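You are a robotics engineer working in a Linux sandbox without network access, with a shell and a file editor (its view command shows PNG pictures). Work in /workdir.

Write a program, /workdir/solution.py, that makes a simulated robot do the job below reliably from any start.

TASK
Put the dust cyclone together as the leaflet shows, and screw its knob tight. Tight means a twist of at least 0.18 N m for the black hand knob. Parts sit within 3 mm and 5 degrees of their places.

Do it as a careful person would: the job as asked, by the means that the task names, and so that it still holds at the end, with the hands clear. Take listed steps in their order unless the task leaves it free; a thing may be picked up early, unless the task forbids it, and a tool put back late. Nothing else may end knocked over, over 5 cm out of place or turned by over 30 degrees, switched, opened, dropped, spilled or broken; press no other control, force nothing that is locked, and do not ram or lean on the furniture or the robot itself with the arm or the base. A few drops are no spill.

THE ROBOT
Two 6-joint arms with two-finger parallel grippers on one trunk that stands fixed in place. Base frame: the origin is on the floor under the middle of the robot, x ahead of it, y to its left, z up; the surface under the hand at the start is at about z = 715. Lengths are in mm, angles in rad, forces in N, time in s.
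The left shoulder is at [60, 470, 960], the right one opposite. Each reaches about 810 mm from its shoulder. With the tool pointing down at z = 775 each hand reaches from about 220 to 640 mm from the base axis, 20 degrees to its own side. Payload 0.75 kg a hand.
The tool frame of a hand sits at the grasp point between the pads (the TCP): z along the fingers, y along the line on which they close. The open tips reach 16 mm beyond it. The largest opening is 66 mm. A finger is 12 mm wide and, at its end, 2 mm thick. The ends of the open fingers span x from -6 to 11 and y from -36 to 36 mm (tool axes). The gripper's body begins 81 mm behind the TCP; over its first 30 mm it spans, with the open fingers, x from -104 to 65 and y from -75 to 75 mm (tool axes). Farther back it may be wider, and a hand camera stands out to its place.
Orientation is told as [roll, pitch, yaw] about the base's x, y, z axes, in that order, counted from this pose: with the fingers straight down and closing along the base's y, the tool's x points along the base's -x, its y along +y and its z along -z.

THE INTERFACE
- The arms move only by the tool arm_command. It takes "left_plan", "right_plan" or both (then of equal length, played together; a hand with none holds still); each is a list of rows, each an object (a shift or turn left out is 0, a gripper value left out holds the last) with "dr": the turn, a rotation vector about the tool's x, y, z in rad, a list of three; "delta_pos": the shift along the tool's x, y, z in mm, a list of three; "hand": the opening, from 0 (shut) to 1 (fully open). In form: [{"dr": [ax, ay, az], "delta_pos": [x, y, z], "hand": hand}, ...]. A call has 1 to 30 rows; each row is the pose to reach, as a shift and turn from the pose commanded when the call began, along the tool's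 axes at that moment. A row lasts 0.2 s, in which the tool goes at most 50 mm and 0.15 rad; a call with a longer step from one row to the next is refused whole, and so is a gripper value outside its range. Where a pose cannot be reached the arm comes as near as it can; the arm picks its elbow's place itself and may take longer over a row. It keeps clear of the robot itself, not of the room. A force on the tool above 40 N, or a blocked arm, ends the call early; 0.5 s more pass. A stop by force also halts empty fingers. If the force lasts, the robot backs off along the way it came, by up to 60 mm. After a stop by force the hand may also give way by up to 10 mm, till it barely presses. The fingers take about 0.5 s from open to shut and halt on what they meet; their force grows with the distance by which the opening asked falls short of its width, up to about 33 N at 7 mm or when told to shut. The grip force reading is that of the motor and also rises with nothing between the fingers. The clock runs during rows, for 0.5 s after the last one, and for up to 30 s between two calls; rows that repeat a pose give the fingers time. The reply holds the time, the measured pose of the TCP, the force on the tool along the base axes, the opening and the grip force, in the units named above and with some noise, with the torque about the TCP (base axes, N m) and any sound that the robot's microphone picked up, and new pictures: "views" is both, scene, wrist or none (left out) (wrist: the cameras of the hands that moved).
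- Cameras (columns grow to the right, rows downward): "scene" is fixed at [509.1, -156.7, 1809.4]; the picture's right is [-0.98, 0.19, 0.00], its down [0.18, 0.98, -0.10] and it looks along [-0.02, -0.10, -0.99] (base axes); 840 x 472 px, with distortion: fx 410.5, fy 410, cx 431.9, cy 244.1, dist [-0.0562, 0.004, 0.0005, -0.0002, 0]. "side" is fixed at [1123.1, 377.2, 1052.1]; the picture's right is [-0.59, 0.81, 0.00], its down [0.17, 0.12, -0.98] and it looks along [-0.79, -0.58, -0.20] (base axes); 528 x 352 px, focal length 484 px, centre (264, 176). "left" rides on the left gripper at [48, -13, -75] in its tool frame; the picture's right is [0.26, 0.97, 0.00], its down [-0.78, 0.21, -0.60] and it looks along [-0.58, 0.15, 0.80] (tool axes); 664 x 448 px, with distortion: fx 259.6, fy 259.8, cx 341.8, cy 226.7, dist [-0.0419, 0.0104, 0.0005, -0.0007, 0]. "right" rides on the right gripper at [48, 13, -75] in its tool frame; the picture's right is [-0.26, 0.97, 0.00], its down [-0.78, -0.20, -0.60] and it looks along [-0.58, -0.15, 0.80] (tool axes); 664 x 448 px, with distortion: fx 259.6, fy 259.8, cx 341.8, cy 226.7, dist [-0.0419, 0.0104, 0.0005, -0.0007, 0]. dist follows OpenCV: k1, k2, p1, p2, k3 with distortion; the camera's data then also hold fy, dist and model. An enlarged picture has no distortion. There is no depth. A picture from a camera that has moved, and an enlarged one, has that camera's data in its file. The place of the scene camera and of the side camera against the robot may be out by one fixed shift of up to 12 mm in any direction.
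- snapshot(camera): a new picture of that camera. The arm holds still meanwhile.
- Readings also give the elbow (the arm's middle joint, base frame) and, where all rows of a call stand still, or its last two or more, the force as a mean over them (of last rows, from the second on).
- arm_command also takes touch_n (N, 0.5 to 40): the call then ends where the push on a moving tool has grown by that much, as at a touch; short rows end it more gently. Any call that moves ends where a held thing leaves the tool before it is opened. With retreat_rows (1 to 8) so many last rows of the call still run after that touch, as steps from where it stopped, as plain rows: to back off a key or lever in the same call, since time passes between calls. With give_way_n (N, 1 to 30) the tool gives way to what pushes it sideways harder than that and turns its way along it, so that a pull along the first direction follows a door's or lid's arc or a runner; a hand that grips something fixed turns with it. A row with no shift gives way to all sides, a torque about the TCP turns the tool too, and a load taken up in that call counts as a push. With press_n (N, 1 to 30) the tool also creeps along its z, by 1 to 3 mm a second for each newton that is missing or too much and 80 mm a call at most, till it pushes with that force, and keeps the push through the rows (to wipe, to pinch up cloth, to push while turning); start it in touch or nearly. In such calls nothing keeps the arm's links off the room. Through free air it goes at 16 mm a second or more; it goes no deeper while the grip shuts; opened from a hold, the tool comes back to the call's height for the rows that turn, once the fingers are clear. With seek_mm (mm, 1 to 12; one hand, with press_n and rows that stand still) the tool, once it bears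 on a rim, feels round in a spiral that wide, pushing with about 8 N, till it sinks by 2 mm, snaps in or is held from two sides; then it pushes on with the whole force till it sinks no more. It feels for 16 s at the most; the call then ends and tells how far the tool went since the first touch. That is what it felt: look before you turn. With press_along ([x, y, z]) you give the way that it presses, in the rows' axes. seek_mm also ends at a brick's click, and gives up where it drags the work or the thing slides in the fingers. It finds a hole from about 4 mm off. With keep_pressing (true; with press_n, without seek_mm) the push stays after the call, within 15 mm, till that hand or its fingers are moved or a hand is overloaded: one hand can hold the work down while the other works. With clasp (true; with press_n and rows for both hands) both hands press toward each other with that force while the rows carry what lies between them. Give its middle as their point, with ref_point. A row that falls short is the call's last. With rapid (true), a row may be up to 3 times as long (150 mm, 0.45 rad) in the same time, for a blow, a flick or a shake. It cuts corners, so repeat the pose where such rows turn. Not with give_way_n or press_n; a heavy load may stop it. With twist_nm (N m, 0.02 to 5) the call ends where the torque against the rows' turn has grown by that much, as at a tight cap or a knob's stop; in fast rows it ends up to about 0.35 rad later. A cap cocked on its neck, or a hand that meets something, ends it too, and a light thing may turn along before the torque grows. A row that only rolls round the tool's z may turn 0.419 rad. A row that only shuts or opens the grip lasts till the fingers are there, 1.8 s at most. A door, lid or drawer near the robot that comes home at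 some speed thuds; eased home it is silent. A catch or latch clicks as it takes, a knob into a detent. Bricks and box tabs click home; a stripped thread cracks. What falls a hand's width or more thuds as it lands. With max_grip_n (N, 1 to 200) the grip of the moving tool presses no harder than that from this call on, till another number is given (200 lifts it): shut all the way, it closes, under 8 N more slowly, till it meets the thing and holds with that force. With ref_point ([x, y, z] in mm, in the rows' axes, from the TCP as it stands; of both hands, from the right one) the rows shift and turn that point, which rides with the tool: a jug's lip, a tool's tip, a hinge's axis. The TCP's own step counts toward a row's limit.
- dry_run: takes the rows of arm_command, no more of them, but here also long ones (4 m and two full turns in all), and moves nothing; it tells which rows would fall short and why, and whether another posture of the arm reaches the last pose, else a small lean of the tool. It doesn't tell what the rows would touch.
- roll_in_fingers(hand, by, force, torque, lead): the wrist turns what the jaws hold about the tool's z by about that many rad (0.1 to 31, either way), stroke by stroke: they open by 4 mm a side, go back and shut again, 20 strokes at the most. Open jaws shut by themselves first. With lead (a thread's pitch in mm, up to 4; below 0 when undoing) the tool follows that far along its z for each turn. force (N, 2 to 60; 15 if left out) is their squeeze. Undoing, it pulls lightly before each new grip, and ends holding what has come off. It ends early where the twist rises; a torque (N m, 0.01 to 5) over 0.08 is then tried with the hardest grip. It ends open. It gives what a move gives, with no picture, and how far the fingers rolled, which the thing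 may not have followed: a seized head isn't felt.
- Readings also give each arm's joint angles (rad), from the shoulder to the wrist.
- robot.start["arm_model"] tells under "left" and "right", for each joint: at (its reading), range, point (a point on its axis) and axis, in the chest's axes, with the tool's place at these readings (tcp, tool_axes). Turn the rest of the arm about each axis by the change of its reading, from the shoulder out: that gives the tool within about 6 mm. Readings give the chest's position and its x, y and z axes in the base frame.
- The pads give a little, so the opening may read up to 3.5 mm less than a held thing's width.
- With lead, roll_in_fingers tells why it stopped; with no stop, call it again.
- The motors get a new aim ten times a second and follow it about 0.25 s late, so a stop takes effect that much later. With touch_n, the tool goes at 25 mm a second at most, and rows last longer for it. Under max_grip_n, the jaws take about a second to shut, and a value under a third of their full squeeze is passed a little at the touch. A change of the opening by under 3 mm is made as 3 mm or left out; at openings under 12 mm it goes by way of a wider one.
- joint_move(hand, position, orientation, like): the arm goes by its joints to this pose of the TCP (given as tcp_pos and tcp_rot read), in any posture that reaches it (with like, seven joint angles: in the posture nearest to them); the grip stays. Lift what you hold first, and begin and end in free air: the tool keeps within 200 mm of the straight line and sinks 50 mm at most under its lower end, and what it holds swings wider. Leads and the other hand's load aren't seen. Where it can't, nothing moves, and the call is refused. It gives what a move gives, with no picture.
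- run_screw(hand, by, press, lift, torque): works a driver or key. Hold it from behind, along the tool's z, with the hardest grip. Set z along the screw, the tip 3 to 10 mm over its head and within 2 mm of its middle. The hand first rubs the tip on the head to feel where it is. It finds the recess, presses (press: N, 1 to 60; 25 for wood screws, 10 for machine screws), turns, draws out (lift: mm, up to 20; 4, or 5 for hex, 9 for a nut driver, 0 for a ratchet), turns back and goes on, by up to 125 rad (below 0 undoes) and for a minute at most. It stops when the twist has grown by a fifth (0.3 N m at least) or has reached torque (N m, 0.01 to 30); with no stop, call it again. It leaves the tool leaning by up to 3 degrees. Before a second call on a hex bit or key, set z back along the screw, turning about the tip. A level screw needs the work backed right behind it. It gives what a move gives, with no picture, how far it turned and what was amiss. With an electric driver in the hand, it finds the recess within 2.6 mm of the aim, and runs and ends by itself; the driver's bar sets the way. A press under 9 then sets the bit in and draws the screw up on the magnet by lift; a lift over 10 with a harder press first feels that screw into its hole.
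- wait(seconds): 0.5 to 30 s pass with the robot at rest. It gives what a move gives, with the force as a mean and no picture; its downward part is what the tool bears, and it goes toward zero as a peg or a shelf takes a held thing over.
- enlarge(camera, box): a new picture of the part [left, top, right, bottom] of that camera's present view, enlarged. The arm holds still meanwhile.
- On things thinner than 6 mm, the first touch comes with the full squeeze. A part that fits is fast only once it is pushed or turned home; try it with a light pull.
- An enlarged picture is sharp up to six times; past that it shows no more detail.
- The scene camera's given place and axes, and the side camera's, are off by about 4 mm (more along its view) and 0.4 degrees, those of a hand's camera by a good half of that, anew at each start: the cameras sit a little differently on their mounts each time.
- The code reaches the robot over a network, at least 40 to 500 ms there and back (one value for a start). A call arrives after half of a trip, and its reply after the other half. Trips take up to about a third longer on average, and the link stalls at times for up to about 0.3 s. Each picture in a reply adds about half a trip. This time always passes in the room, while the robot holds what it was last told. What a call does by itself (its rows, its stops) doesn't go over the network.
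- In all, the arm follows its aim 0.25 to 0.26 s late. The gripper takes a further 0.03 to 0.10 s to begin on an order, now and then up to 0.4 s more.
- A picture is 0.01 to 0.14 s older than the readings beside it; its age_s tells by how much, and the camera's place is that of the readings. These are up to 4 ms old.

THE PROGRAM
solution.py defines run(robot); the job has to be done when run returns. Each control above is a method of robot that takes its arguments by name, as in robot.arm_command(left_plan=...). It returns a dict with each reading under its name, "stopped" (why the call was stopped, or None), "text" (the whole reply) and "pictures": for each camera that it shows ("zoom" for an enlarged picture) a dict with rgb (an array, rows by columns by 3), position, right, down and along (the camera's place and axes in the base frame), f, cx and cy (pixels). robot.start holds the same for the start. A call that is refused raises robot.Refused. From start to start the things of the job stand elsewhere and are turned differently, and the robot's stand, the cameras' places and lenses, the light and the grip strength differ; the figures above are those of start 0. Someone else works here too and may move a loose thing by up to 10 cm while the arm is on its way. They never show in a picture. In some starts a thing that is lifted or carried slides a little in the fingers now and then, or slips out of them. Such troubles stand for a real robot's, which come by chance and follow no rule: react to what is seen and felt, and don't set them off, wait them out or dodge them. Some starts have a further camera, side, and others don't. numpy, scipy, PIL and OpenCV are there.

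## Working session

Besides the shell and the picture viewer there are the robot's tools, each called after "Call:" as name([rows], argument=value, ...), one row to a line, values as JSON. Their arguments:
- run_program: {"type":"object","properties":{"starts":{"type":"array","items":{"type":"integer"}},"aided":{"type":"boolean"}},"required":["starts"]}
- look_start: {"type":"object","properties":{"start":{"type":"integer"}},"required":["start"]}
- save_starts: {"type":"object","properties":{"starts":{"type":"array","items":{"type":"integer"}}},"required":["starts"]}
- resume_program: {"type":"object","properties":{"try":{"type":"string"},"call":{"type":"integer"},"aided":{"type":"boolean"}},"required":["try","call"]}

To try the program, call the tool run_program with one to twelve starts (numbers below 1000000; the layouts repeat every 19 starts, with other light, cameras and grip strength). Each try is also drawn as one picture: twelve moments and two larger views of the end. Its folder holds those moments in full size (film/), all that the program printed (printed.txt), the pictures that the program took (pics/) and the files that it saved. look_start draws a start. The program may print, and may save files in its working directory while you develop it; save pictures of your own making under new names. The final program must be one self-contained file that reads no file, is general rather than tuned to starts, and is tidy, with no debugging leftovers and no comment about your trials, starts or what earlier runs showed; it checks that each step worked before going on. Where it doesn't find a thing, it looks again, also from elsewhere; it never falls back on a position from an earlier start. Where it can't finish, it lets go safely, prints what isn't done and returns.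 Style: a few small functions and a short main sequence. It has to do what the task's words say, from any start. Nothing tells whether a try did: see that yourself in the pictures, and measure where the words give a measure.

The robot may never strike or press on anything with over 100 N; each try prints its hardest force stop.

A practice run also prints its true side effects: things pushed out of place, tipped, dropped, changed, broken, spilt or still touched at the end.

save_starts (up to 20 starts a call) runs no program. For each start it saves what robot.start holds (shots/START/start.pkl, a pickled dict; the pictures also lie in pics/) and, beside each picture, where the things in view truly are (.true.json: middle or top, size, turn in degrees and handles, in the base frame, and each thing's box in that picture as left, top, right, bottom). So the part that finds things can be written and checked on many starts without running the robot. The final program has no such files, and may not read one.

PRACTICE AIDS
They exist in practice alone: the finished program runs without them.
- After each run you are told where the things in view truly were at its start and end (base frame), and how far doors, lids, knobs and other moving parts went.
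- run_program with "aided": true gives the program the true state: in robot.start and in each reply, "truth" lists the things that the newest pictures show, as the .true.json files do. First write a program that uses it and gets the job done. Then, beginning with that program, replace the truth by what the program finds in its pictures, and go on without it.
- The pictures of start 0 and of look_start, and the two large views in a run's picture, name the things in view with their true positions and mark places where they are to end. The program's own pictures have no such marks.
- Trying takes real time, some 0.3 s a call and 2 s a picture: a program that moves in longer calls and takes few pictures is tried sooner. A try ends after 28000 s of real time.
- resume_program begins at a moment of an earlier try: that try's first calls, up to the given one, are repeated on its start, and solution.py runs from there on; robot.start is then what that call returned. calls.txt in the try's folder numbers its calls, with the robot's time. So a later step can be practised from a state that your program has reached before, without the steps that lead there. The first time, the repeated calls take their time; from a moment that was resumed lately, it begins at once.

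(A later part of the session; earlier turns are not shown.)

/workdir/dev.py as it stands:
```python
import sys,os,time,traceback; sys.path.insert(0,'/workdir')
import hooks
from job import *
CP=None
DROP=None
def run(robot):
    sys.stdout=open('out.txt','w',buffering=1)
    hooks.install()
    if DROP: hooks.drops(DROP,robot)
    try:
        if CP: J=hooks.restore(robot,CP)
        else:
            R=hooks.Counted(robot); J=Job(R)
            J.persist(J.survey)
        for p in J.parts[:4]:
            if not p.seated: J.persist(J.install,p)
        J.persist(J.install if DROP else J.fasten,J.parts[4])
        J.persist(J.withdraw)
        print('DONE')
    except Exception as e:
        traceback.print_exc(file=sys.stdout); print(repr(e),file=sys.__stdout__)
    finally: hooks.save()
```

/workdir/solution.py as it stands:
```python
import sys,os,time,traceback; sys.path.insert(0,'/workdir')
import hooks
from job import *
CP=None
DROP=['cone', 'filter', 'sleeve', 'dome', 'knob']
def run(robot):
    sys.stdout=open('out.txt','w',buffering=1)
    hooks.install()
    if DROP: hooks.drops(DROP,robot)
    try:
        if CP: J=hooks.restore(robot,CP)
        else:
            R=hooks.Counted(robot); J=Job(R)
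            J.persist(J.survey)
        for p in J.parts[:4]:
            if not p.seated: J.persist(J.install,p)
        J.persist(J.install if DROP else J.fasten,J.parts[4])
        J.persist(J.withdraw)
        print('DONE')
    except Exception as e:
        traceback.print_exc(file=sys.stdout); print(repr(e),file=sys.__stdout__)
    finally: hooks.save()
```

```bash
cd /workdir; ls; ls src; wc -l src/*.py; cat mk.py; cat build.py
```

```text
__pycache__
brief.sh
build.py
dev.py
ed.py
hooks.py
job.py
job_old1.py
job_old3.py
mk.py
pics
runs
shapes.py
shots
sm.sh
solution.py
src
src_old1
src_old2
src_old3
src_old4
start0
tmp
vis.py
a_geometry.py
b_shapes.py
c_vision.py
d_arm.py
e_plan.py
f_job.py
g_main.py
   69 src/a_geometry.py
  109 src/b_shapes.py
  221 src/c_vision.py
  183 src/d_arm.py
   78 src/e_plan.py
  377 src/f_job.py
   18 src/g_main.py
 1055 total
"usage: mk.py [run call] [drop=a,b] | final  -> writes solution.py"
import sys,subprocess,glob
subprocess.run(['python3','/workdir/build.py'])
args=[a for a in sys.argv[1:] if '=' not in a]; opts=dict(a.split('=') for a in sys.argv[1:] if '=' in a)
if args==['final']:
    s=''.join(l for l in open('/workdir/job.py') if '# DEBUG' not in l)
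else:
    s=open('/workdir/dev.py').read()
    if args:
        cp=f'{args[0]}/cp_{args[1]}.pkl'; assert glob.glob('/workdir/runs/'+cp)
        s=s.replace("CP=None",f"CP={cp!r}")
    if 'drop' in opts: s=s.replace("DROP=None",f"DROP={opts['drop'].split(',')!r}")
open('/workdir/solution.py','w').write(s)
import glob
def source(): return ''.join(open(f).read() for f in sorted(glob.glob('/workdir/src/[a-z]_*.py')))
if __name__=='__main__': open('/workdir/job.py','w').write(source())
```

```bash
cd /workdir; cat src/a_*.py src/b_*.py src/c_*.py
```

```text
"""Puts the dust cyclone together: cone, filter, sleeve and dome on the foot's post, then the knob.

Lengths are in mm and angles in rad; a pose is a 4 x 4 matrix in the base frame. Every part is a
solid of revolution whose pose is found by fitting its outline to a hand camera's picture.
"""
import contextlib
import itertools
from dataclasses import dataclass

import cv2
import numpy as np
from scipy.spatial.transform import Rotation

X, Y, Z = np.eye(3)
TABLE, BOARD = 715.0, 727.0  # heights of the table top and of the job board


class Trouble(Exception):
    """A step did not work and may be tried again."""


class Failure(Exception):
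    """The job cannot be finished."""


# ---------------------------------------------------------------- geometry

def unit(v):
    return v / np.linalg.norm(v, axis=-1, keepdims=True)


def pose(place=(0, 0, 0), turn=(0, 0, 0)):
    """The pose with this origin and this rotation vector or matrix."""
    turn, T = np.array(turn, float), np.eye(4)
    T[:3, :3], T[:3, 3] = turn if turn.ndim == 2 else cv2.Rodrigues(turn)[0], place
    return T


def apply(T, points):
    return np.asarray(points) @ T[:3, :3].T + T[:3, 3]


def rotvec(T):
    return Rotation.from_matrix(T[:3, :3]).as_rotvec()


def between(A, B):
    """B as seen from A."""
    return np.linalg.inv(A) @ B


def turned(T, turn, pivot):
    """T turned about a point of the base frame."""
    return pose(pivot, turn) @ pose(-np.asarray(pivot)) @ T


def aligned(T, like):
    """T spun about its own axis till it faces as the other pose does."""
    R = between(T, like)
    return T @ pose(turn=np.arctan2(R[1, 0] - R[0, 1], R[0, 0] + R[1, 1]) * Z)


def lean(T):
    return np.arccos(np.clip(T[2, 2], -1, 1))


def gap(A, B):
    return np.linalg.norm(A[:3, 3] - B[:3, 3])


# ---------------------------------------------------------------- the parts

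SHARP, SMOOTH, LOBED = range(3)  # kinds of corner in a section: only the smooth one shows no rim
ROUND = np.radians(np.arange(0, 360, 2))


def ring(radius, height, kind, angles):
    radius = radius + (.72 * np.cos(9 * angles) if kind == LOBED else 0)
    return np.stack(np.broadcast_arrays(radius * np.cos(angles), radius * np.sin(angles), height), -1)


class Shape:
    """A solid of revolution about z. A section is a loop of corners (radius, height, kind)."""

    def __init__(self, sections, solids=None):
        self.sections = [np.array([(*c, SHARP)[:3] for c in s], float) for s in sections]
        self.solids = self.sections if solids is None else solids
        self.radius, self.height = np.concatenate(self.sections)[:, :2].max(0)
        self.inside = np.zeros((1500, 300), np.uint8)  # the section at 5 cells a millimetre
        for solid in self.solids:
            cv2.fillPoly(self.inside, [np.int32((np.array(solid)[:, :2] + [0, 140]) * 80)], 1, shift=4)
        self.inside = cv2.erode(self.inside, np.ones((3, 3), np.uint8))
        rims, self.walls = [], []
        for section in self.sections:
            for (r, h, kind), above in zip(section, np.roll(section, -1, 0)):
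                if r > 0 and kind != SMOOTH:
                    count = int(np.clip(3 * r, 20, 90)) * (2 if kind == LOBED else 1)
                    rims.append(ring(r, h, kind, np.linspace(0, 2 * np.pi, count, False)[:, None] + [0, .01]))
                if above[1] > h + 1.5 and min(r, above[0]) > 0:
                    low = ring(r, h, kind, ROUND)
                    rise = ring(*above, ROUND) - low
                    self.walls.append((low, rise, np.cross(low - ring(r, h, kind, ROUND - .035), rise)))
        self.rim_lines = np.concatenate(rims)

    def distance(self, points):
        """How far points lie outside the shape, with its hollows and undercuts filled."""
        r, h = np.concatenate(self.sections)[:, :2].T
        out, up = np.hypot(points[..., :1], points[..., 1:2]), points[..., 2:]
        return np.hypot(np.maximum(out - r, 0), up - np.clip(up, 0, h)).min(-1)

    def lowest(self, T):
        """The height of the shape's lowest point in this pose."""
        r, h = np.concatenate(self.sections)[:, :2].T
        return T[2, 3] + np.min(h * np.cos(lean(T)) - r * np.sin(lean(T)))

    def rims(self, T):
        """Points on all of the shape's rims."""
        return apply(T, np.concatenate([ring(*corner, ROUND[::8]) for corner in np.concatenate(self.sections)]))

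    def edges(self, eye):
        """Points on the rims and silhouettes that an eye sees, and a neighbour along the edge of each."""
        lines = [self.rim_lines]
        for low, rise, normals in self.walls:
            facing = (normals * (eye - low)).sum(1) > 0
            share = (np.arange(1, rise[0, 2] - .5, 2)[:, None] / rise[0, 2] + [0, .01])[..., None]
            lines += [low[k] + share * rise[k] for k in np.flatnonzero(facing != np.roll(facing, 1))]
        lines = np.concatenate(lines)
        ray = lines[:, :1] + unit(eye - lines[:, :1]) * np.arange(.7, 130, 1.5)[:, None]
        column = np.minimum(np.hypot(ray[..., 0], ray[..., 1]) * 5 + .5, 299).astype(int)
        row = np.clip(ray[..., 2] * 5 + 700.5, 0, 1499).astype(int)
        return lines[~self.inside[row, column].any(1)]


@dataclass(eq=False)
class Part:
    """A part of the cyclone. Heights on the post are those of its underside over the board."""
    name: str
    shape: Shape
    stack: Shape = None  # what the foot looks like once the part is on it
    width: float = 0  # between the fingers
    grip: float = 0  # how high up the pads hold it
    mouth: float = 0  # how high up its narrow opening begins
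    narrow: float = 0  # where that opening meets the stack
    release: float = 0  # where it is let go
    seat: float = 0  # where it comes to rest
    rests: tuple = ()  # the tilts, in degrees, at which it can lie when fallen over
    redness: tuple = (-9, 9)  # the range of log(red / blue) in pictures of it
    lightest: float = 999  # and the most green
    pose: np.ndarray = None  # where it was last known to be
    lost: bool = True
    seated: bool = False


FOOT = Shape([[(0, 0), (46, 0), (46, 32.8), (42.1, 32.8, 1), (42.1, 40), (40.9, 41.3), (38.3, 41.3), (38.3, 5),
               (7.1, 5), (7.1, 104.8), (3.9, 108), (3.9, 137.4, 1), (3, 140), (0, 140)]])
CONE = Shape([[(7.35, 0), (17.1, 0), (17.1, 3, 1), (27, 32, 1), (27, 44), (7.35, 44)]])
FILTER = Shape([[(7.4, 0), (23.5, 0), (23.5, 2.8), (22.8, 2.8, 1), (22.8, 49.2, 1), (23.5, 49.2), (23.5, 51.3),
                 (22.8, 52), (8.4, 52), (7.4, 50)]])
SLEEVE = Shape([[(24, 0), (27, 0), (27, 52), (24.65, 52), (24, 49.7)]])
DOME = Shape([[(42.6, 0, 1), (46, 0), (46, 68), (24, 80), (24, 94), (4.55, 94), (4.55, 80, 1), (23, 79, 1),
               (42.6, 66, 1)]], solids=[[(4.55, 80), (24, 80), (24, 94), (4.55, 94)]])
KNOB = Shape([[(5.45, 0), (11, 0), (11, 6.8), (16.15, 6.8, 2), (16.15, 18.9, 2), (14.35, 20.6, 2), (0, 20.6), (0, 15),
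               (4.4, 15, 1), (4.4, 1)]])

CLOSED = Shape([[(0, 0), (46, 0), (46, 33), (46, 101), (24, 113), (24, 127), (3.9, 127), (3.9, 137.4, 1), (3, 140),
                 (0, 140)]])


def make_parts():
    """The parts in the leaflet's order."""
    with_cone = Shape(FOOT.sections + [CONE.sections[0] + 5.5 * Y])
    with_filter, with_sleeve = (Shape(FOOT.sections + [[(7.1, 49, 1), (r, 49, 1), (r, 100.7), (7.1, 100.7, 1)]])
                                for r in (FILTER.radius, SLEEVE.radius))
    return [Part("cone", CONE, with_cone, 54, 40, 0, 140, 18, 5.5, (25, 75, 180), (.35, 9)),
            Part("filter", FILTER, with_filter, 46, 42, 0, 140, 50, 49, (25, 90), (-9, .5)),
            Part("sleeve", SLEEVE, with_sleeve, 54, 42, 0, 101, 50, 49, (25, 90), (-9, .6)),
            Part("dome", DOME, CLOSED, 48, 89, 80, 60, 33, 33, (20, 90, 130, 180)),
            Part("knob", KNOB, CLOSED, 33, 14, 0, 140, 134, 135, (20, 49, 90, 180), (-.4, .35), 120)]

# ---------------------------------------------------------------- seeing

FAINT, LIKELY, SEEN, SURE = .33, .42, .5, .6  # shares of an outline that the picture bears out

# Straight edges of a finger in the tool frame, with y counted from half the opening.
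FINGER = np.array([[(-2.7, .4, 17.1), (7.4, .4, 17.1)], [(-2.7, .4, 17.1), (-23.3, 6, -41)],
                   [(7.4, .4, 17.1), (17.9, 5.5, -36)], [(1.2, 2.1, -1.3), (-13.2, 6, -41)],
                   [(1.2, 2.1, -1.3), (8.1, 5.5, -36)], [(7.4, 1.8, 17.1), (17.9, 25.5, -36)]])


def finger_edges(width):
    edges = FINGER + width / 2 * Y
    return np.array([edges, edges * [1, -1, 1]])


def camera_pose(picture):
    return pose(picture["position"], np.c_[picture["right"], picture["down"], picture["along"]])


def project(lens, points):
    """Pixels of points that are given in the camera's frame."""
    xy = points[..., :2] / np.maximum(points[..., 2:], 1)
    k1, k2 = lens.get("dist", (0, 0))[:2]
    r2 = (xy ** 2).sum(-1, keepdims=True)
    return xy * (1 + k1 * r2 + k2 * r2 ** 2) * [lens["f"], lens.get("fy", lens["f"])] + [lens["cx"], lens["cy"]]


def sample(image, pixels):
    return cv2.remap(image, np.float32(pixels), None, cv2.INTER_LINEAR, borderMode=cv2.BORDER_REPLICATE)


def doubled(normals):
    """Directions as vectors at twice their angle, so that opposite ones are alike."""
    return np.stack([normals[..., 0] ** 2 - normals[..., 1] ** 2, 2 * normals[..., 0] * normals[..., 1]], -1)


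def weights(pixels, normals, spacing):
    """How much each point of an outline counts: crowded points less, and both directions of the picture alike."""
    _, cell, count = np.unique(np.int32(pixels / spacing) @ [1, 4096], return_inverse=True, return_counts=True)
    spread = normals.T / count[cell] @ normals + np.eye(2) / 10
    return (normals @ np.linalg.inv(spread) * normals).sum(1) / count[cell] / 2


def reduced(picture, factor):
    """An enlarged picture made smaller by a factor."""
    rgb = cv2.resize(np.float32(picture["rgb"]), None, fx=factor, fy=factor, interpolation=cv2.INTER_AREA)
    middle = {c: (picture[c] + .5) * factor - .5 for c in ("cx", "cy")}
    return dict(picture, rgb=rgb, f=picture["f"] * factor, **middle)


class View:
    """A hand camera's picture with the true poses of the camera and the tool."""

    def __init__(self, picture, camera, tool, width=None):
        self.lens, self.camera, self.tool = picture, camera, tool
        self.rgb = np.float32(picture["rgb"])
        self.log = cv2.GaussianBlur(np.log(self.rgb + 25), (0, 0), .8)
        self.fields = {}
        self.free = np.zeros(self.rgb.shape[:2], np.uint8)  # where no finger and no border is
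        self.free[3:-3, 3:-3] = 1
        for finger in finger_edges(width) if width is not None else ():
            corners = np.r_[finger[:, 0], finger[:, 1], finger[:, 1] * 1.4 - finger[:, 0] * .4]
            self.hide(apply(tool, corners))

    def hide(self, points):
        """Leaves out the part of the picture that a thing with these corners covers."""
        hull = cv2.convexHull(np.int32(np.clip(self.pixels(points), -5000, 5000)))
        cv2.fillConvexPoly(self.free, hull, 0)
        cv2.polylines(self.free, [hull], True, 0, 7)
        self.fields.clear()

    def pixels(self, points):
        return project(self.lens, (points - self.camera[:3, 3]) @ self.camera[:3, :3])

    def scale(self, point):
        """Pixels a millimetre at this point."""
        return self.lens["f"] / ((point - self.camera[:3, 3]) @ self.camera[:3, 2])

    def shows(self, pixels):
        column, row = np.int32(np.clip(pixels, 0, np.array(self.free.shape[::-1]) - 1)).T
        return self.free[row, column] > 0

    def may_show(self, part, T):
        """Whether a part in this pose is mostly in sight, and the picture has its colour there."""
        pixels = self.pixels(part.shape.rims(T))
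        inside = np.zeros_like(self.free)
        cv2.fillConvexPoly(inside, cv2.convexHull(np.int32(np.clip(pixels, -5000, 5000))), 1)
        if self.shows(pixels).mean() < .7 or not (inside & self.free).any():
            return False
        red, green, blue = np.median(self.rgb[inside & self.free > 0], 0) + 10
        return green < part.lightest and part.redness[0] < np.log(red / blue) < part.redness[1]

    def trace(self, lines):
        """The points of these edges that are in sight, their pixels and the edges' normals there."""
        pixels = self.pixels(lines)
        seen = self.shows(pixels[:, 0])
        return lines[seen, 0], pixels[seen, 0], unit(pixels[seen, 1] - pixels[seen, 0])[:, ::-1] * [-1, 1]

    def outline(self, shape, T):
        return self.trace(apply(T, shape.edges(between(T, self.camera)[:3, 3])))

    def field(self, shrink):
        """Where edges run and which way, in the picture made smaller by a factor."""
        if shrink not in self.fields:
            small, free = (cv2.resize(image, None, fx=1 / shrink, fy=1 / shrink, interpolation=cv2.INTER_AREA)
                           for image in (self.log, self.free))
            gradient = np.stack([cv2.Sobel(small, -1, 1, 0), cv2.Sobel(small, -1, 0, 1)], -1) / 8
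            strength = (gradient ** 2).sum((2, 3))[..., None] + .025 ** 2
            self.fields[shrink] = cv2.GaussianBlur(doubled(gradient).sum(2) / strength, (0, 0), .8) * free[..., None]
        return self.fields[shrink]

    def nearest_edges(self, pixels, normals, spread):
        """For each pixel, how far along its normal the likeliest edge lies, and how clear that is."""
        steps = np.arange(-int(2.5 * spread) - 3, int(2.5 * spread) + 4)
        across = pixels[:, None] + normals[:, None] * steps[:, None]
        strips = np.array([sample(self.log, across + normals[:, None, ::-1] * [k, -k]) for k in (-3, -1, 1, 3)])
        slopes = (strips[:, :, 2:] - strips[:, :, :-2]) / 2
        slope = np.linalg.norm(slopes.mean(0), axis=2)
        unevenness = slopes.var(0).sum(2)[:, 1:-1]
        before, here, after = slope[:, :-2], slope[:, 1:-1], slope[:, 2:]
        peak = (here >= before) & (here > after)
        offset = steps[2:-2] + peak * (before - after) / (2 * np.minimum(before + after - 2 * here, -1e-9))
        clear = peak * here ** 2 / (here ** 2 + 3 * unevenness + .015 ** 2)
        best = np.arange(len(pixels)), np.argmax(clear * np.exp(-.5 * (offset / spread) ** 2), 1)
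        return offset[best], clear[best]


def search(view, shape, T, reach):
    """Slides the outline over the picture by up to reach mm: the best score and its pose, at the same height."""
    points, pixels, normals = view.outline(shape, T)
    if len(points) < 30:
        return 0, T
    middle, eye = points.mean(0), view.camera[:3, 3]
    shrink = max(1, round(.7 * view.scale(middle)))
    margin = int(reach * view.scale(middle) / shrink) + 1
    cells = np.int32((pixels + .5) / shrink)
    (left, top), (width, height) = cells.min(0), np.ptp(cells, axis=0) + 1
    stencil = np.zeros((height, width, 2), np.float32)
    shares = weights(pixels, normals, 3 * view.scale(middle)) * len(cells) / (len(cells) + 20)
    np.add.at(stencil, (cells[:, 1] - top, cells[:, 0] - left), doubled(normals) * shares[:, None])
    field = cv2.copyMakeBorder(view.field(shrink), margin, margin + 1, margin, margin + 1, cv2.BORDER_CONSTANT)
    scores = cv2.matchTemplate(field[top:top + height + 2 * margin, left:left + width + 2 * margin], stencil,
                               cv2.TM_CCORR)
    _, score, _, best = cv2.minMaxLoc(scores)
    ray = middle - eye + view.camera[:3, :2] @ (np.array(best) - margin) * shrink / view.scale(middle)
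    return score, pose(eye - middle + ray * (middle - eye)[2] / ray[2]) @ T


def fit(view, shape, T, upright=False):
    """Pulls the outline onto the picture's edges: the share of it that is borne out, and the pose."""
    for spread in (5, 4, 3, 2, 2, 1.5, 1.5):
        points, pixels, normals = view.outline(shape, T)
        if len(points) < 30:
            return 0, T
        offset, clear = view.nearest_edges(pixels, normals, spread)
        middle = points.mean(0)
        motions = [X, Y, Z] + [np.cross(axis, points - middle) / 50 for axis in (X, Y, Z)]
        effect = np.stack([((view.pixels(points + m / 10) - pixels) * normals).sum(1) * 10 for m in motions], 1)
        damping, step = np.diag([.01] * 3 + [1e9 if upright else .1] * 2 + [.1]), np.zeros(6)
        for _ in range(5):
            weight = clear / (1 + (2 * (offset - effect @ step) / spread) ** 2) ** 2
            step = np.linalg.solve(effect.T * weight @ effect + damping, effect.T @ (weight * offset))
        T = pose(step[:3]) @ turned(T, step[3:] / 50, middle)
    borne_out = clear / (1 + ((offset - effect @ step) / .9) ** 4)
    return weights(pixels, normals, 3 * view.scale(middle)) @ borne_out, T


def locate(view, shape, T, reach, sway=0, upright=False):
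    """The quality and pose of a shape that lies within reach mm and sway rad of T."""
    middle = apply(T, shape.height / 2 * Z)
    ray = unit(middle - view.camera[:3, 3])
    sways = np.linspace(-sway, sway, 2 * int(np.ceil(sway * shape.height / 5)) + 1)
    depths = np.linspace(-1, 1, 2 * int(np.ceil(min(reach, 12) / 4)) + 1) * min(reach, 12)
    spins = np.radians(np.arange(0, 40, 8)) if shape is KNOB else [0]
    guesses = [pose(ray * depth) @ turned(T, T[:3, :2] @ (a, b), middle) @ pose(turn=spin * Z)
               for a, b, depth, spin in itertools.product(sways, sways, depths, spins)]
    found = sorted((search(view, shape, guess, reach) for guess in guesses), key=lambda f: -f[0])
    found = sorted((search(view, shape, guess, 3) for _, guess in found[:12]), key=lambda f: -f[0])
    return max((fit(view, shape, guess, upright) for _, guess in found[:5]), key=lambda f: f[0])


def recognise(view, shape, T, reach, sway=.4):
    """As locate, but a shape that is tilted or only half fits is also tried leaning otherwise."""
    found = locate(view, shape, T, reach)
    if found[0] < SURE and (found[0] > .28 or lean(T) > .2):
        found = max(found, locate(view, shape, T, reach, sway), key=lambda f: f[0])
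    return found


def mount_error(view, width):
    """How far the camera sits from its stated place on the tool, told by where it sees the fingers."""
    ends = finger_edges(width).reshape(-1, 1, 2, 3)
    share = (np.linspace(.1, .9, 14)[:, None] + [0, .01])[..., None]
    lines = (ends[:, :, :1] * (1 - share) + ends[:, :, 1:] * share).reshape(-1, 2, 3)
    error = np.zeros(3)
    for step, count in ((1, 9), (.25, 4)):
        points, _, normals = view.trace(apply(view.tool, lines - error))
        shifts = step * np.array(list(itertools.product(range(-count, count + 1), repeat=3)))
        pixels = view.pixels(points - (shifts @ view.tool[:3, :3].T)[:, None])
        shrink = 2 if step == 1 else 1
        scores = (sample(view.field(shrink), (pixels + .5) / shrink - .5) * doubled(normals)).sum((1, 2))
        error = error + shifts[scores.argmax()]
    return error


def candidates(view, part, tilts, area, level):
    """The likeliest poses of a part that rests, at one of these tilts, on a level within an area."""
    turns = [tilt * np.array([np.cos(a), np.sin(a), 0]) for tilt in np.radians(tilts)
             for a in np.linspace(0, 2 * np.pi, int(15 * np.sin(tilt) + 1.5), False)]
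    shape, found, best = part.shape, [], []
    for x, y, turn in itertools.product(*(np.arange(low + 25, high + 25, 50) for low, high in area), turns):
        T = pose((x, y, 0), turn) @ pose(-shape.height / 2 * Z)
        T = pose((level - shape.lowest(T)) * Z) @ T
        if view.shows(view.pixels(shape.rims(T))).mean() > .5:
            found.append(search(view, shape, T, 30))
    found = (T for _, T in sorted(found, key=lambda f: -f[0])[:200] if view.may_show(part, T))
    for _, T in sorted((search(view, shape, T, 10) for T in itertools.islice(found, 30)), key=lambda f: -f[0]):
        if all(gap(T, other) > 20 or T[:3, 2] @ other[:3, 2] < .5 for other in best):
            best.append(T)
    return best[:5]
```

```bash
cd /workdir; cat src/d_*.py src/e_*.py
```

```text
# ---------------------------------------------------------------- the arms

UPPER_ARM, FOREARM, HAND, CRANK = 305.9, 300.0, 199.7, .1959
FRICTION = np.array([4.5, 11, 7, 4, 3, 5]) / 1000  # how far each joint trails its aim
REACH = 598.0  # the longest stretch from shoulder to wrist that is used
OPEN = 66.0
GRIP = np.array([2.4, 0, 10])  # the middle of the pads, in the tool frame


class Arm:
    """An arm whose joint offsets and camera mount are worked out from its own pictures."""

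    def __init__(self, robot, side):
        self.robot, self.side, self.sign = robot, side, 1 if side == "right" else -1
        model = robot.start["arm_model"][side]
        self.shoulder = np.add(model["point"][1], robot.start["chest position"])
        self.limits = np.delete(model["range"], 2, 0).T
        self.offsets, self.sightings, self.parked = np.zeros(6), [], False
        self.part = self.held = None  # a held part and its pose in the tool frame
        self.read(robot.start)
        self.aim = self.joints.copy()
        self.lens = robot.start["pictures"][side]
        view = View(self.lens, camera_pose(self.lens), self.pose)
        self.stated_mount = between(self.pose, view.camera)
        self.mount = pose(mount_error(view, self.width)) @ self.stated_mount

    def forward(self, q):
        swing, pitch = pose(self.shoulder, self.sign * q[0] * Z), pose(turn=(q[1] + CRANK) * Y)
        wrist = swing @ pitch @ pose(UPPER_ARM * Z, (q[2] - CRANK) * Y) @ pose(FOREARM * Z, self.sign * q[3] * Z)
        return wrist @ pose(turn=q[4] * Y) @ pose(HAND * Z, self.sign * q[5] * Z)

    def stretch(self, T):
        """The distance from the shoulder to the wrist."""
        return np.linalg.norm(apply(T, -HAND * Z) - self.shoulder)

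    def inverse(self, T):
        x, y, z = apply(T, -HAND * Z) - self.shoulder
        bend = np.arccos(np.clip((self.stretch(T) ** 2 - UPPER_ARM ** 2 - FOREARM ** 2)
                                 / (2 * UPPER_ARM * FOREARM), -1, 1))
        upper = np.arctan2(np.hypot(x, y), z) - np.arctan2(FOREARM * np.sin(bend), UPPER_ARM + FOREARM * np.cos(bend))
        swing = np.arctan2(y, x)
        R = between(pose(turn=swing * Z) @ pose(turn=(upper + bend) * Y), T)
        wrist = np.arctan2(R[1, 2], R[0, 2]), np.arccos(np.clip(R[2, 2], -1, 1)), np.arctan2(R[2, 1], -R[2, 0])
        return np.array([swing, upper - CRANK, bend + CRANK, *wrist]) * [self.sign, 1, 1, self.sign, 1, self.sign]

    def strain(self, T):
        """A cost that grows toward the ends of the arm's reach and of its joints' ranges."""
        q, stretch = self.inverse(T), self.stretch(T)
        if stretch > REACH or (np.abs(q - self.limits.mean(0)) > np.ptp(self.limits, axis=0) / 2 - .15).any():
            return np.inf
        return np.exp((stretch - 590) / 12) + .1 * (q[3] ** 2 + q[5] ** 2) + np.exp((.45 - q[4]) * 8)

    def levers(self, q, point):
        """How a point of the tool moves with each joint."""
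        moved = [apply(self.forward(q + turn), point) for turn in np.eye(6) / 1000]
        return (moved - apply(self.forward(q), point)).T * 1000

    def read(self, reply):
        """Takes in a reply. The finely told place of the tool sharpens the coarsely told joints."""
        q = np.delete(reply[self.side + "_joint angles"], 2)
        J, miss = self.levers(q, np.zeros(3)), reply[self.side + "_tcp_pos"] - self.forward(q)[:3, 3]
        self.joints = q + J.T @ np.linalg.solve(J @ J.T + 250 ** 2 * np.eye(3), miss)
        self.width, self.reply = reply[self.side + "_width"], reply

    @property
    def pose(self):
        return self.forward(self.joints + self.offsets)

    def look(self, shape=None, T=None, margin=0):
        """A picture from the hand's camera: all of it, or enlarged round a shape."""
        if shape is None:
            picture = self.robot.snapshot(camera=self.side)["pictures"][self.side]
        else:
            points = shape.rims(between(self.pose @ self.mount, T))
            depth = max(points[:, 2].mean(), 50)
            pixels, pad = project(self.lens, points), margin * self.lens["f"] / depth
            size = np.array(self.lens["rgb"].shape[1::-1])
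            low = np.clip(pixels.min(0) - pad, 0, size - 60)
            high = np.clip(pixels.max(0) + pad, low + 60, size)
            picture = self.robot.enlarge(camera=self.side, box=[int(v) for v in (*low, *high)])["pictures"]["zoom"]
            picture = reduced(picture, min(1, 4 * depth / picture["f"]))
        self.joints = self.inverse(camera_pose(picture) @ np.linalg.inv(self.stated_mount))
        return View(picture, self.pose @ self.mount, self.pose, self.width)

    def send(self, rows, **options):
        self.read(self.robot.arm_command(**{self.side + "_plan": rows}, **options))
        if self.reply["stopped"]:
            self.aim = self.joints
            raise Trouble(f"the {self.side} arm was {self.reply['stopped'].split(';')[0]}")

    def command(self, path, speed):
        """Sends the aim through these poses, by at most speed mm a row."""
        poses = [self.forward(self.aim)]
        for end in path:
            start = poses[-1]
            shift, turn = end[:3, 3] - start[:3, 3], rotvec(between(start, end))
            count = int(max(np.linalg.norm(shift) / speed, np.linalg.norm(turn) / .14)) + 1
            poses += [pose(shift * s) @ start @ pose(turn=turn * s) for s in np.arange(1, count + 1) / count]
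        for first in range(0, len(poses) - 1, 20):
            steps = [between(poses[first], T) for T in poses[first + 1:first + 21]]
            self.send([{"delta_pos": T[:3, 3].tolist(), "dr": rotvec(T).tolist()} for T in steps])
        self.aim = self.joints + np.clip(self.inverse(path[-1]) - self.joints, -1.3 * FRICTION, 1.3 * FRICTION)

    def step(self, goal, speed=15):
        """One straight move, with the aim put ahead by each joint's friction."""
        change = self.inverse(goal) - self.joints - self.offsets
        change = (change + FRICTION * np.sign(change)) * (np.abs(change) > .0015)
        self.command([self.forward(self.joints + change)], speed)

    def move(self, goal, within=4.0, point=GRIP, speed=15, tries=8):
        """Moves till a point of the tool is at its goal, and tells how far off it is; the height counts half."""
        for _ in range(tries):
            self.step(goal, speed)
            miss = np.linalg.norm((apply(self.pose, point) - apply(goal, point)) * [1, 1, .5])
            if miss < within:
                break
        return miss

    def roll(self, angle):
        """Turns the last joint alone to this angle about the fingers."""
        change = angle - self.sign * self.aim[5]
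        count = int(abs(change) / .35) + 1
        self.send([{"dr": [0, 0, change * (k + 1) / count]} for k in range(count)])
        self.aim = np.r_[self.aim[:5], self.sign * angle]

    @property
    def twist(self):
        """The torque that the last joint gives about the fingers, with its friction."""
        return -self.pose[:3, 2] @ self.reply[self.side + "_torque"]

    def rise(self, height):
        if self.pose[2, 3] < height - 10:
            self.move(self.within_reach(pose((height - self.pose[2, 3]) * Z) @ self.pose), 15, speed=20)

    def travel(self, goal, height, within=4):
        """A long move by the joints, with the tool no lower than a height on the way."""
        def raised(T, z):
            return pose(max(0, z - T[2, 3]) * Z) @ T

        self.rise(height)
        start, end = self.aim, self.inverse(self.within_reach(raised(goal, height))) - self.offsets
        count = int(max(np.abs(end - start).sum() / .13, np.abs(end - start)[:3].max() / .05)) + 2
        path = [self.forward(start + (end - start) * (1 - np.cos(np.pi * s)) / 4 + (end - start) * s / 2)
                for s in np.arange(1, count + 1) / count]
        floor = np.linspace(self.forward(start)[2, 3], path[-1][2, 3], count + 1)[1:]
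        self.command([self.within_reach(raised(T, z), 603) for T, z in zip(path, floor)], 48)
        self.move(goal, within, speed=25)

    def within_reach(self, T, limit=595):
        """T drawn in toward the shoulder, level, as far as the arm's length asks."""
        out = apply(T, -HAND * Z) - self.shoulder
        excess = np.hypot(*out[:2]) - np.sqrt(limit ** 2 - out[2] ** 2)
        return pose(-max(0, excess) * unit(out * [1, 1, 0])) @ T

    def holds(self):
        return self.part is not None and abs(self.width - self.part.width) < 4

    def fingers(self, width, force=200):
        self.send([{"hand": float(np.clip(width / OPEN, 0, 1))}] * 2, max_grip_n=force)


def calibrate(arms):
    """Finds the joint offsets with which all sightings show the foot upright, on the board and in one place."""
    def foot(arm, offsets, joints, seen):
        T = arm.forward(joints + offsets) @ seen
        return np.r_[apply(T, 100 * Z), 200 * T[:2, 2]]

    for _ in range(3):
        rows, wanted = [np.diag([30] * 12 + [0, 0, .5])], [np.r_[-30 * arms[0].offsets, -30 * arms[1].offsets, 0, 0, 0]]
        for k, arm in enumerate(arms):
            for sighting in arm.sightings:
                now, row = foot(arm, arm.offsets, *sighting), np.zeros((5, 15))
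                row[:, 6 * k:6 * k + 6] = np.transpose([foot(arm, arm.offsets + d / 1000, *sighting) - now
                                                        for d in np.eye(6)]) * 1000
                row[:3, 12:] = -np.eye(3)
                rows.append(row)
                wanted.append(np.array([0, 0, BOARD + 100, 0, 0]) - now)
        change = np.linalg.lstsq(np.concatenate(rows), np.concatenate(wanted), rcond=None)[0]
        for k, arm in enumerate(arms):
            arm.offsets = arm.offsets + change[6 * k:6 * k + 6]
    return pose(change[12:] + BOARD * Z)



# ---------------------------------------------------------------- planning

SPOUT = np.array([(-90, -32, 0), (0, 32, 35)])  # the foot's spout with its jig, from the middle of the foot


class Room:
    """What a hand has to keep clear of: round things by their shapes, the rest as boxes."""

    def __init__(self, middle, things):
        x, y, z = middle
        self.things = things
        self.boxes = np.array([
            [(-999, -999, 0), (999, 999, z - (BOARD - TABLE))],
            [(x - 144, y - 270, 0), (x + 67, y + 270, z)],
            middle + SPOUT,
            [(-999, -999, 820), (203, 999, 888)],  # the robot's stand
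            [(x - 160, -999, 0), (x + 120, y - 285, z + 258)],  # the leaflet
            [(x + 108, y - 250, 0), (999, 999, z + 25)],  # the sockets, the plug and its cord
            [(x + 140, -999, 0), (999, y - 200, z + 190)]])  # the hand vacuum

    def clearance(self, tools, width=OPEN):
        """For each tool pose, the least distance between the hand and the room."""
        fingers = [(x, side * (y + width / 2), z, r) for x, y, z, r in FINGER_BALLS for side in (-1, 1)]
        balls = np.array(fingers + BODY_BALLS)
        points = np.einsum("nij,bj->nbi", tools[:, :3, :3], balls[:, :3]) + tools[:, None, :3, 3]
        away = [np.linalg.norm(points - np.clip(points, low, high), axis=-1) for low, high in self.boxes]
        away += [shape.distance(apply(np.linalg.inv(T), points)) for shape, T in self.things]
        return (np.min(away, 0) - balls[:, 3]).min(1)


FINGER_BALLS = [(2.4, 1, 13, 4), (2, 4, 0, 8), (0, 9, -20, 13), (0, 14, -45, 18)]
BODY_BALLS = ([(x, y, z, 4) for x in (-17, 0, 17) for y in np.linspace(-72, 72, 9) for z in (-84, -104)]
              + [(0, y, -105, 26) for y in (-30, 0, 30)] + [(52, y, -82, 17) for y in (-14, 14)]
              + [(x, y, -120, 28) for x in (-45, -82) for y in (-12, 12)] + [(0, 0, z, 40) for z in (-150, -200)])


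def view_pose(arm, target, distance, tilt, swing=0):
    """A tool pose from which the camera sees a point clear of the fingers; it leans as far as the reach asks."""
    out = target - arm.shoulder
    for more in np.arange(0, 1, .05):
        T = pose(target, (np.arctan2(out[1], out[0]) + swing) * Z) @ pose(turn=(np.pi - tilt - more) * Y)
        T = T @ pose(distance * np.array([.24, .07 * arm.sign, -.97]) - arm.mount[:3, 3])
        if arm.stretch(T) < 580:
            break
    return T


def from_above(arm, point):
    """A tool pose with the pads at a point, as near upright as it can be with the elbow bent enough to hold still."""
    out = point - arm.shoulder
    for tilt in np.arange(0, .5, .005):
        T = pose(point, np.arctan2(out[1], out[0]) * Z) @ pose(turn=(np.pi - tilt) * Y) @ pose(-GRIP * Z)
        if arm.inverse(T)[2] - arm.offsets[2] > .63:
            break
    return T


def approach(arm, T):
    """The poses that a hand passes on its way to and from a grip."""
    return [T, T @ pose(-60 * Z)] + [arm.within_reach(pose(up * Z) @ T, 570) for up in (70, 140)]


def grasp(height, tilt):
    """The tool's pose on a part: the pads at this height, the fingers tilted against its axis."""
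    return pose(height * Z, (np.pi - tilt) * Y) @ pose(-GRIP)


def best_hold(arm, room, part, T, hold, path):
    """The cost and the tool pose of the best way round to hold a part at T; path lists the tool poses to pass."""
    spins = np.arctan2(T[2, 1], T[2, 0]) + np.radians(np.arange(0, 360, 10))
    tools = np.array([path(T @ pose(turn=spin * Z) @ hold) for spin in spins if (T @ pose(turn=spin * Z) @ hold)[2, 2] < -.4])
    if not len(tools):
        return np.inf, None
    clear = room.clearance(tools.reshape(-1, 4, 4), min(OPEN, part.width + 16)).reshape(len(tools), -1).min(1)
    costs = [max(map(arm.strain, way)) + np.exp((6 - c) / 4) if c > 1 else np.inf for way, c in zip(tools, clear)]
    return min(costs), tools[np.argmin(costs), 0]
```

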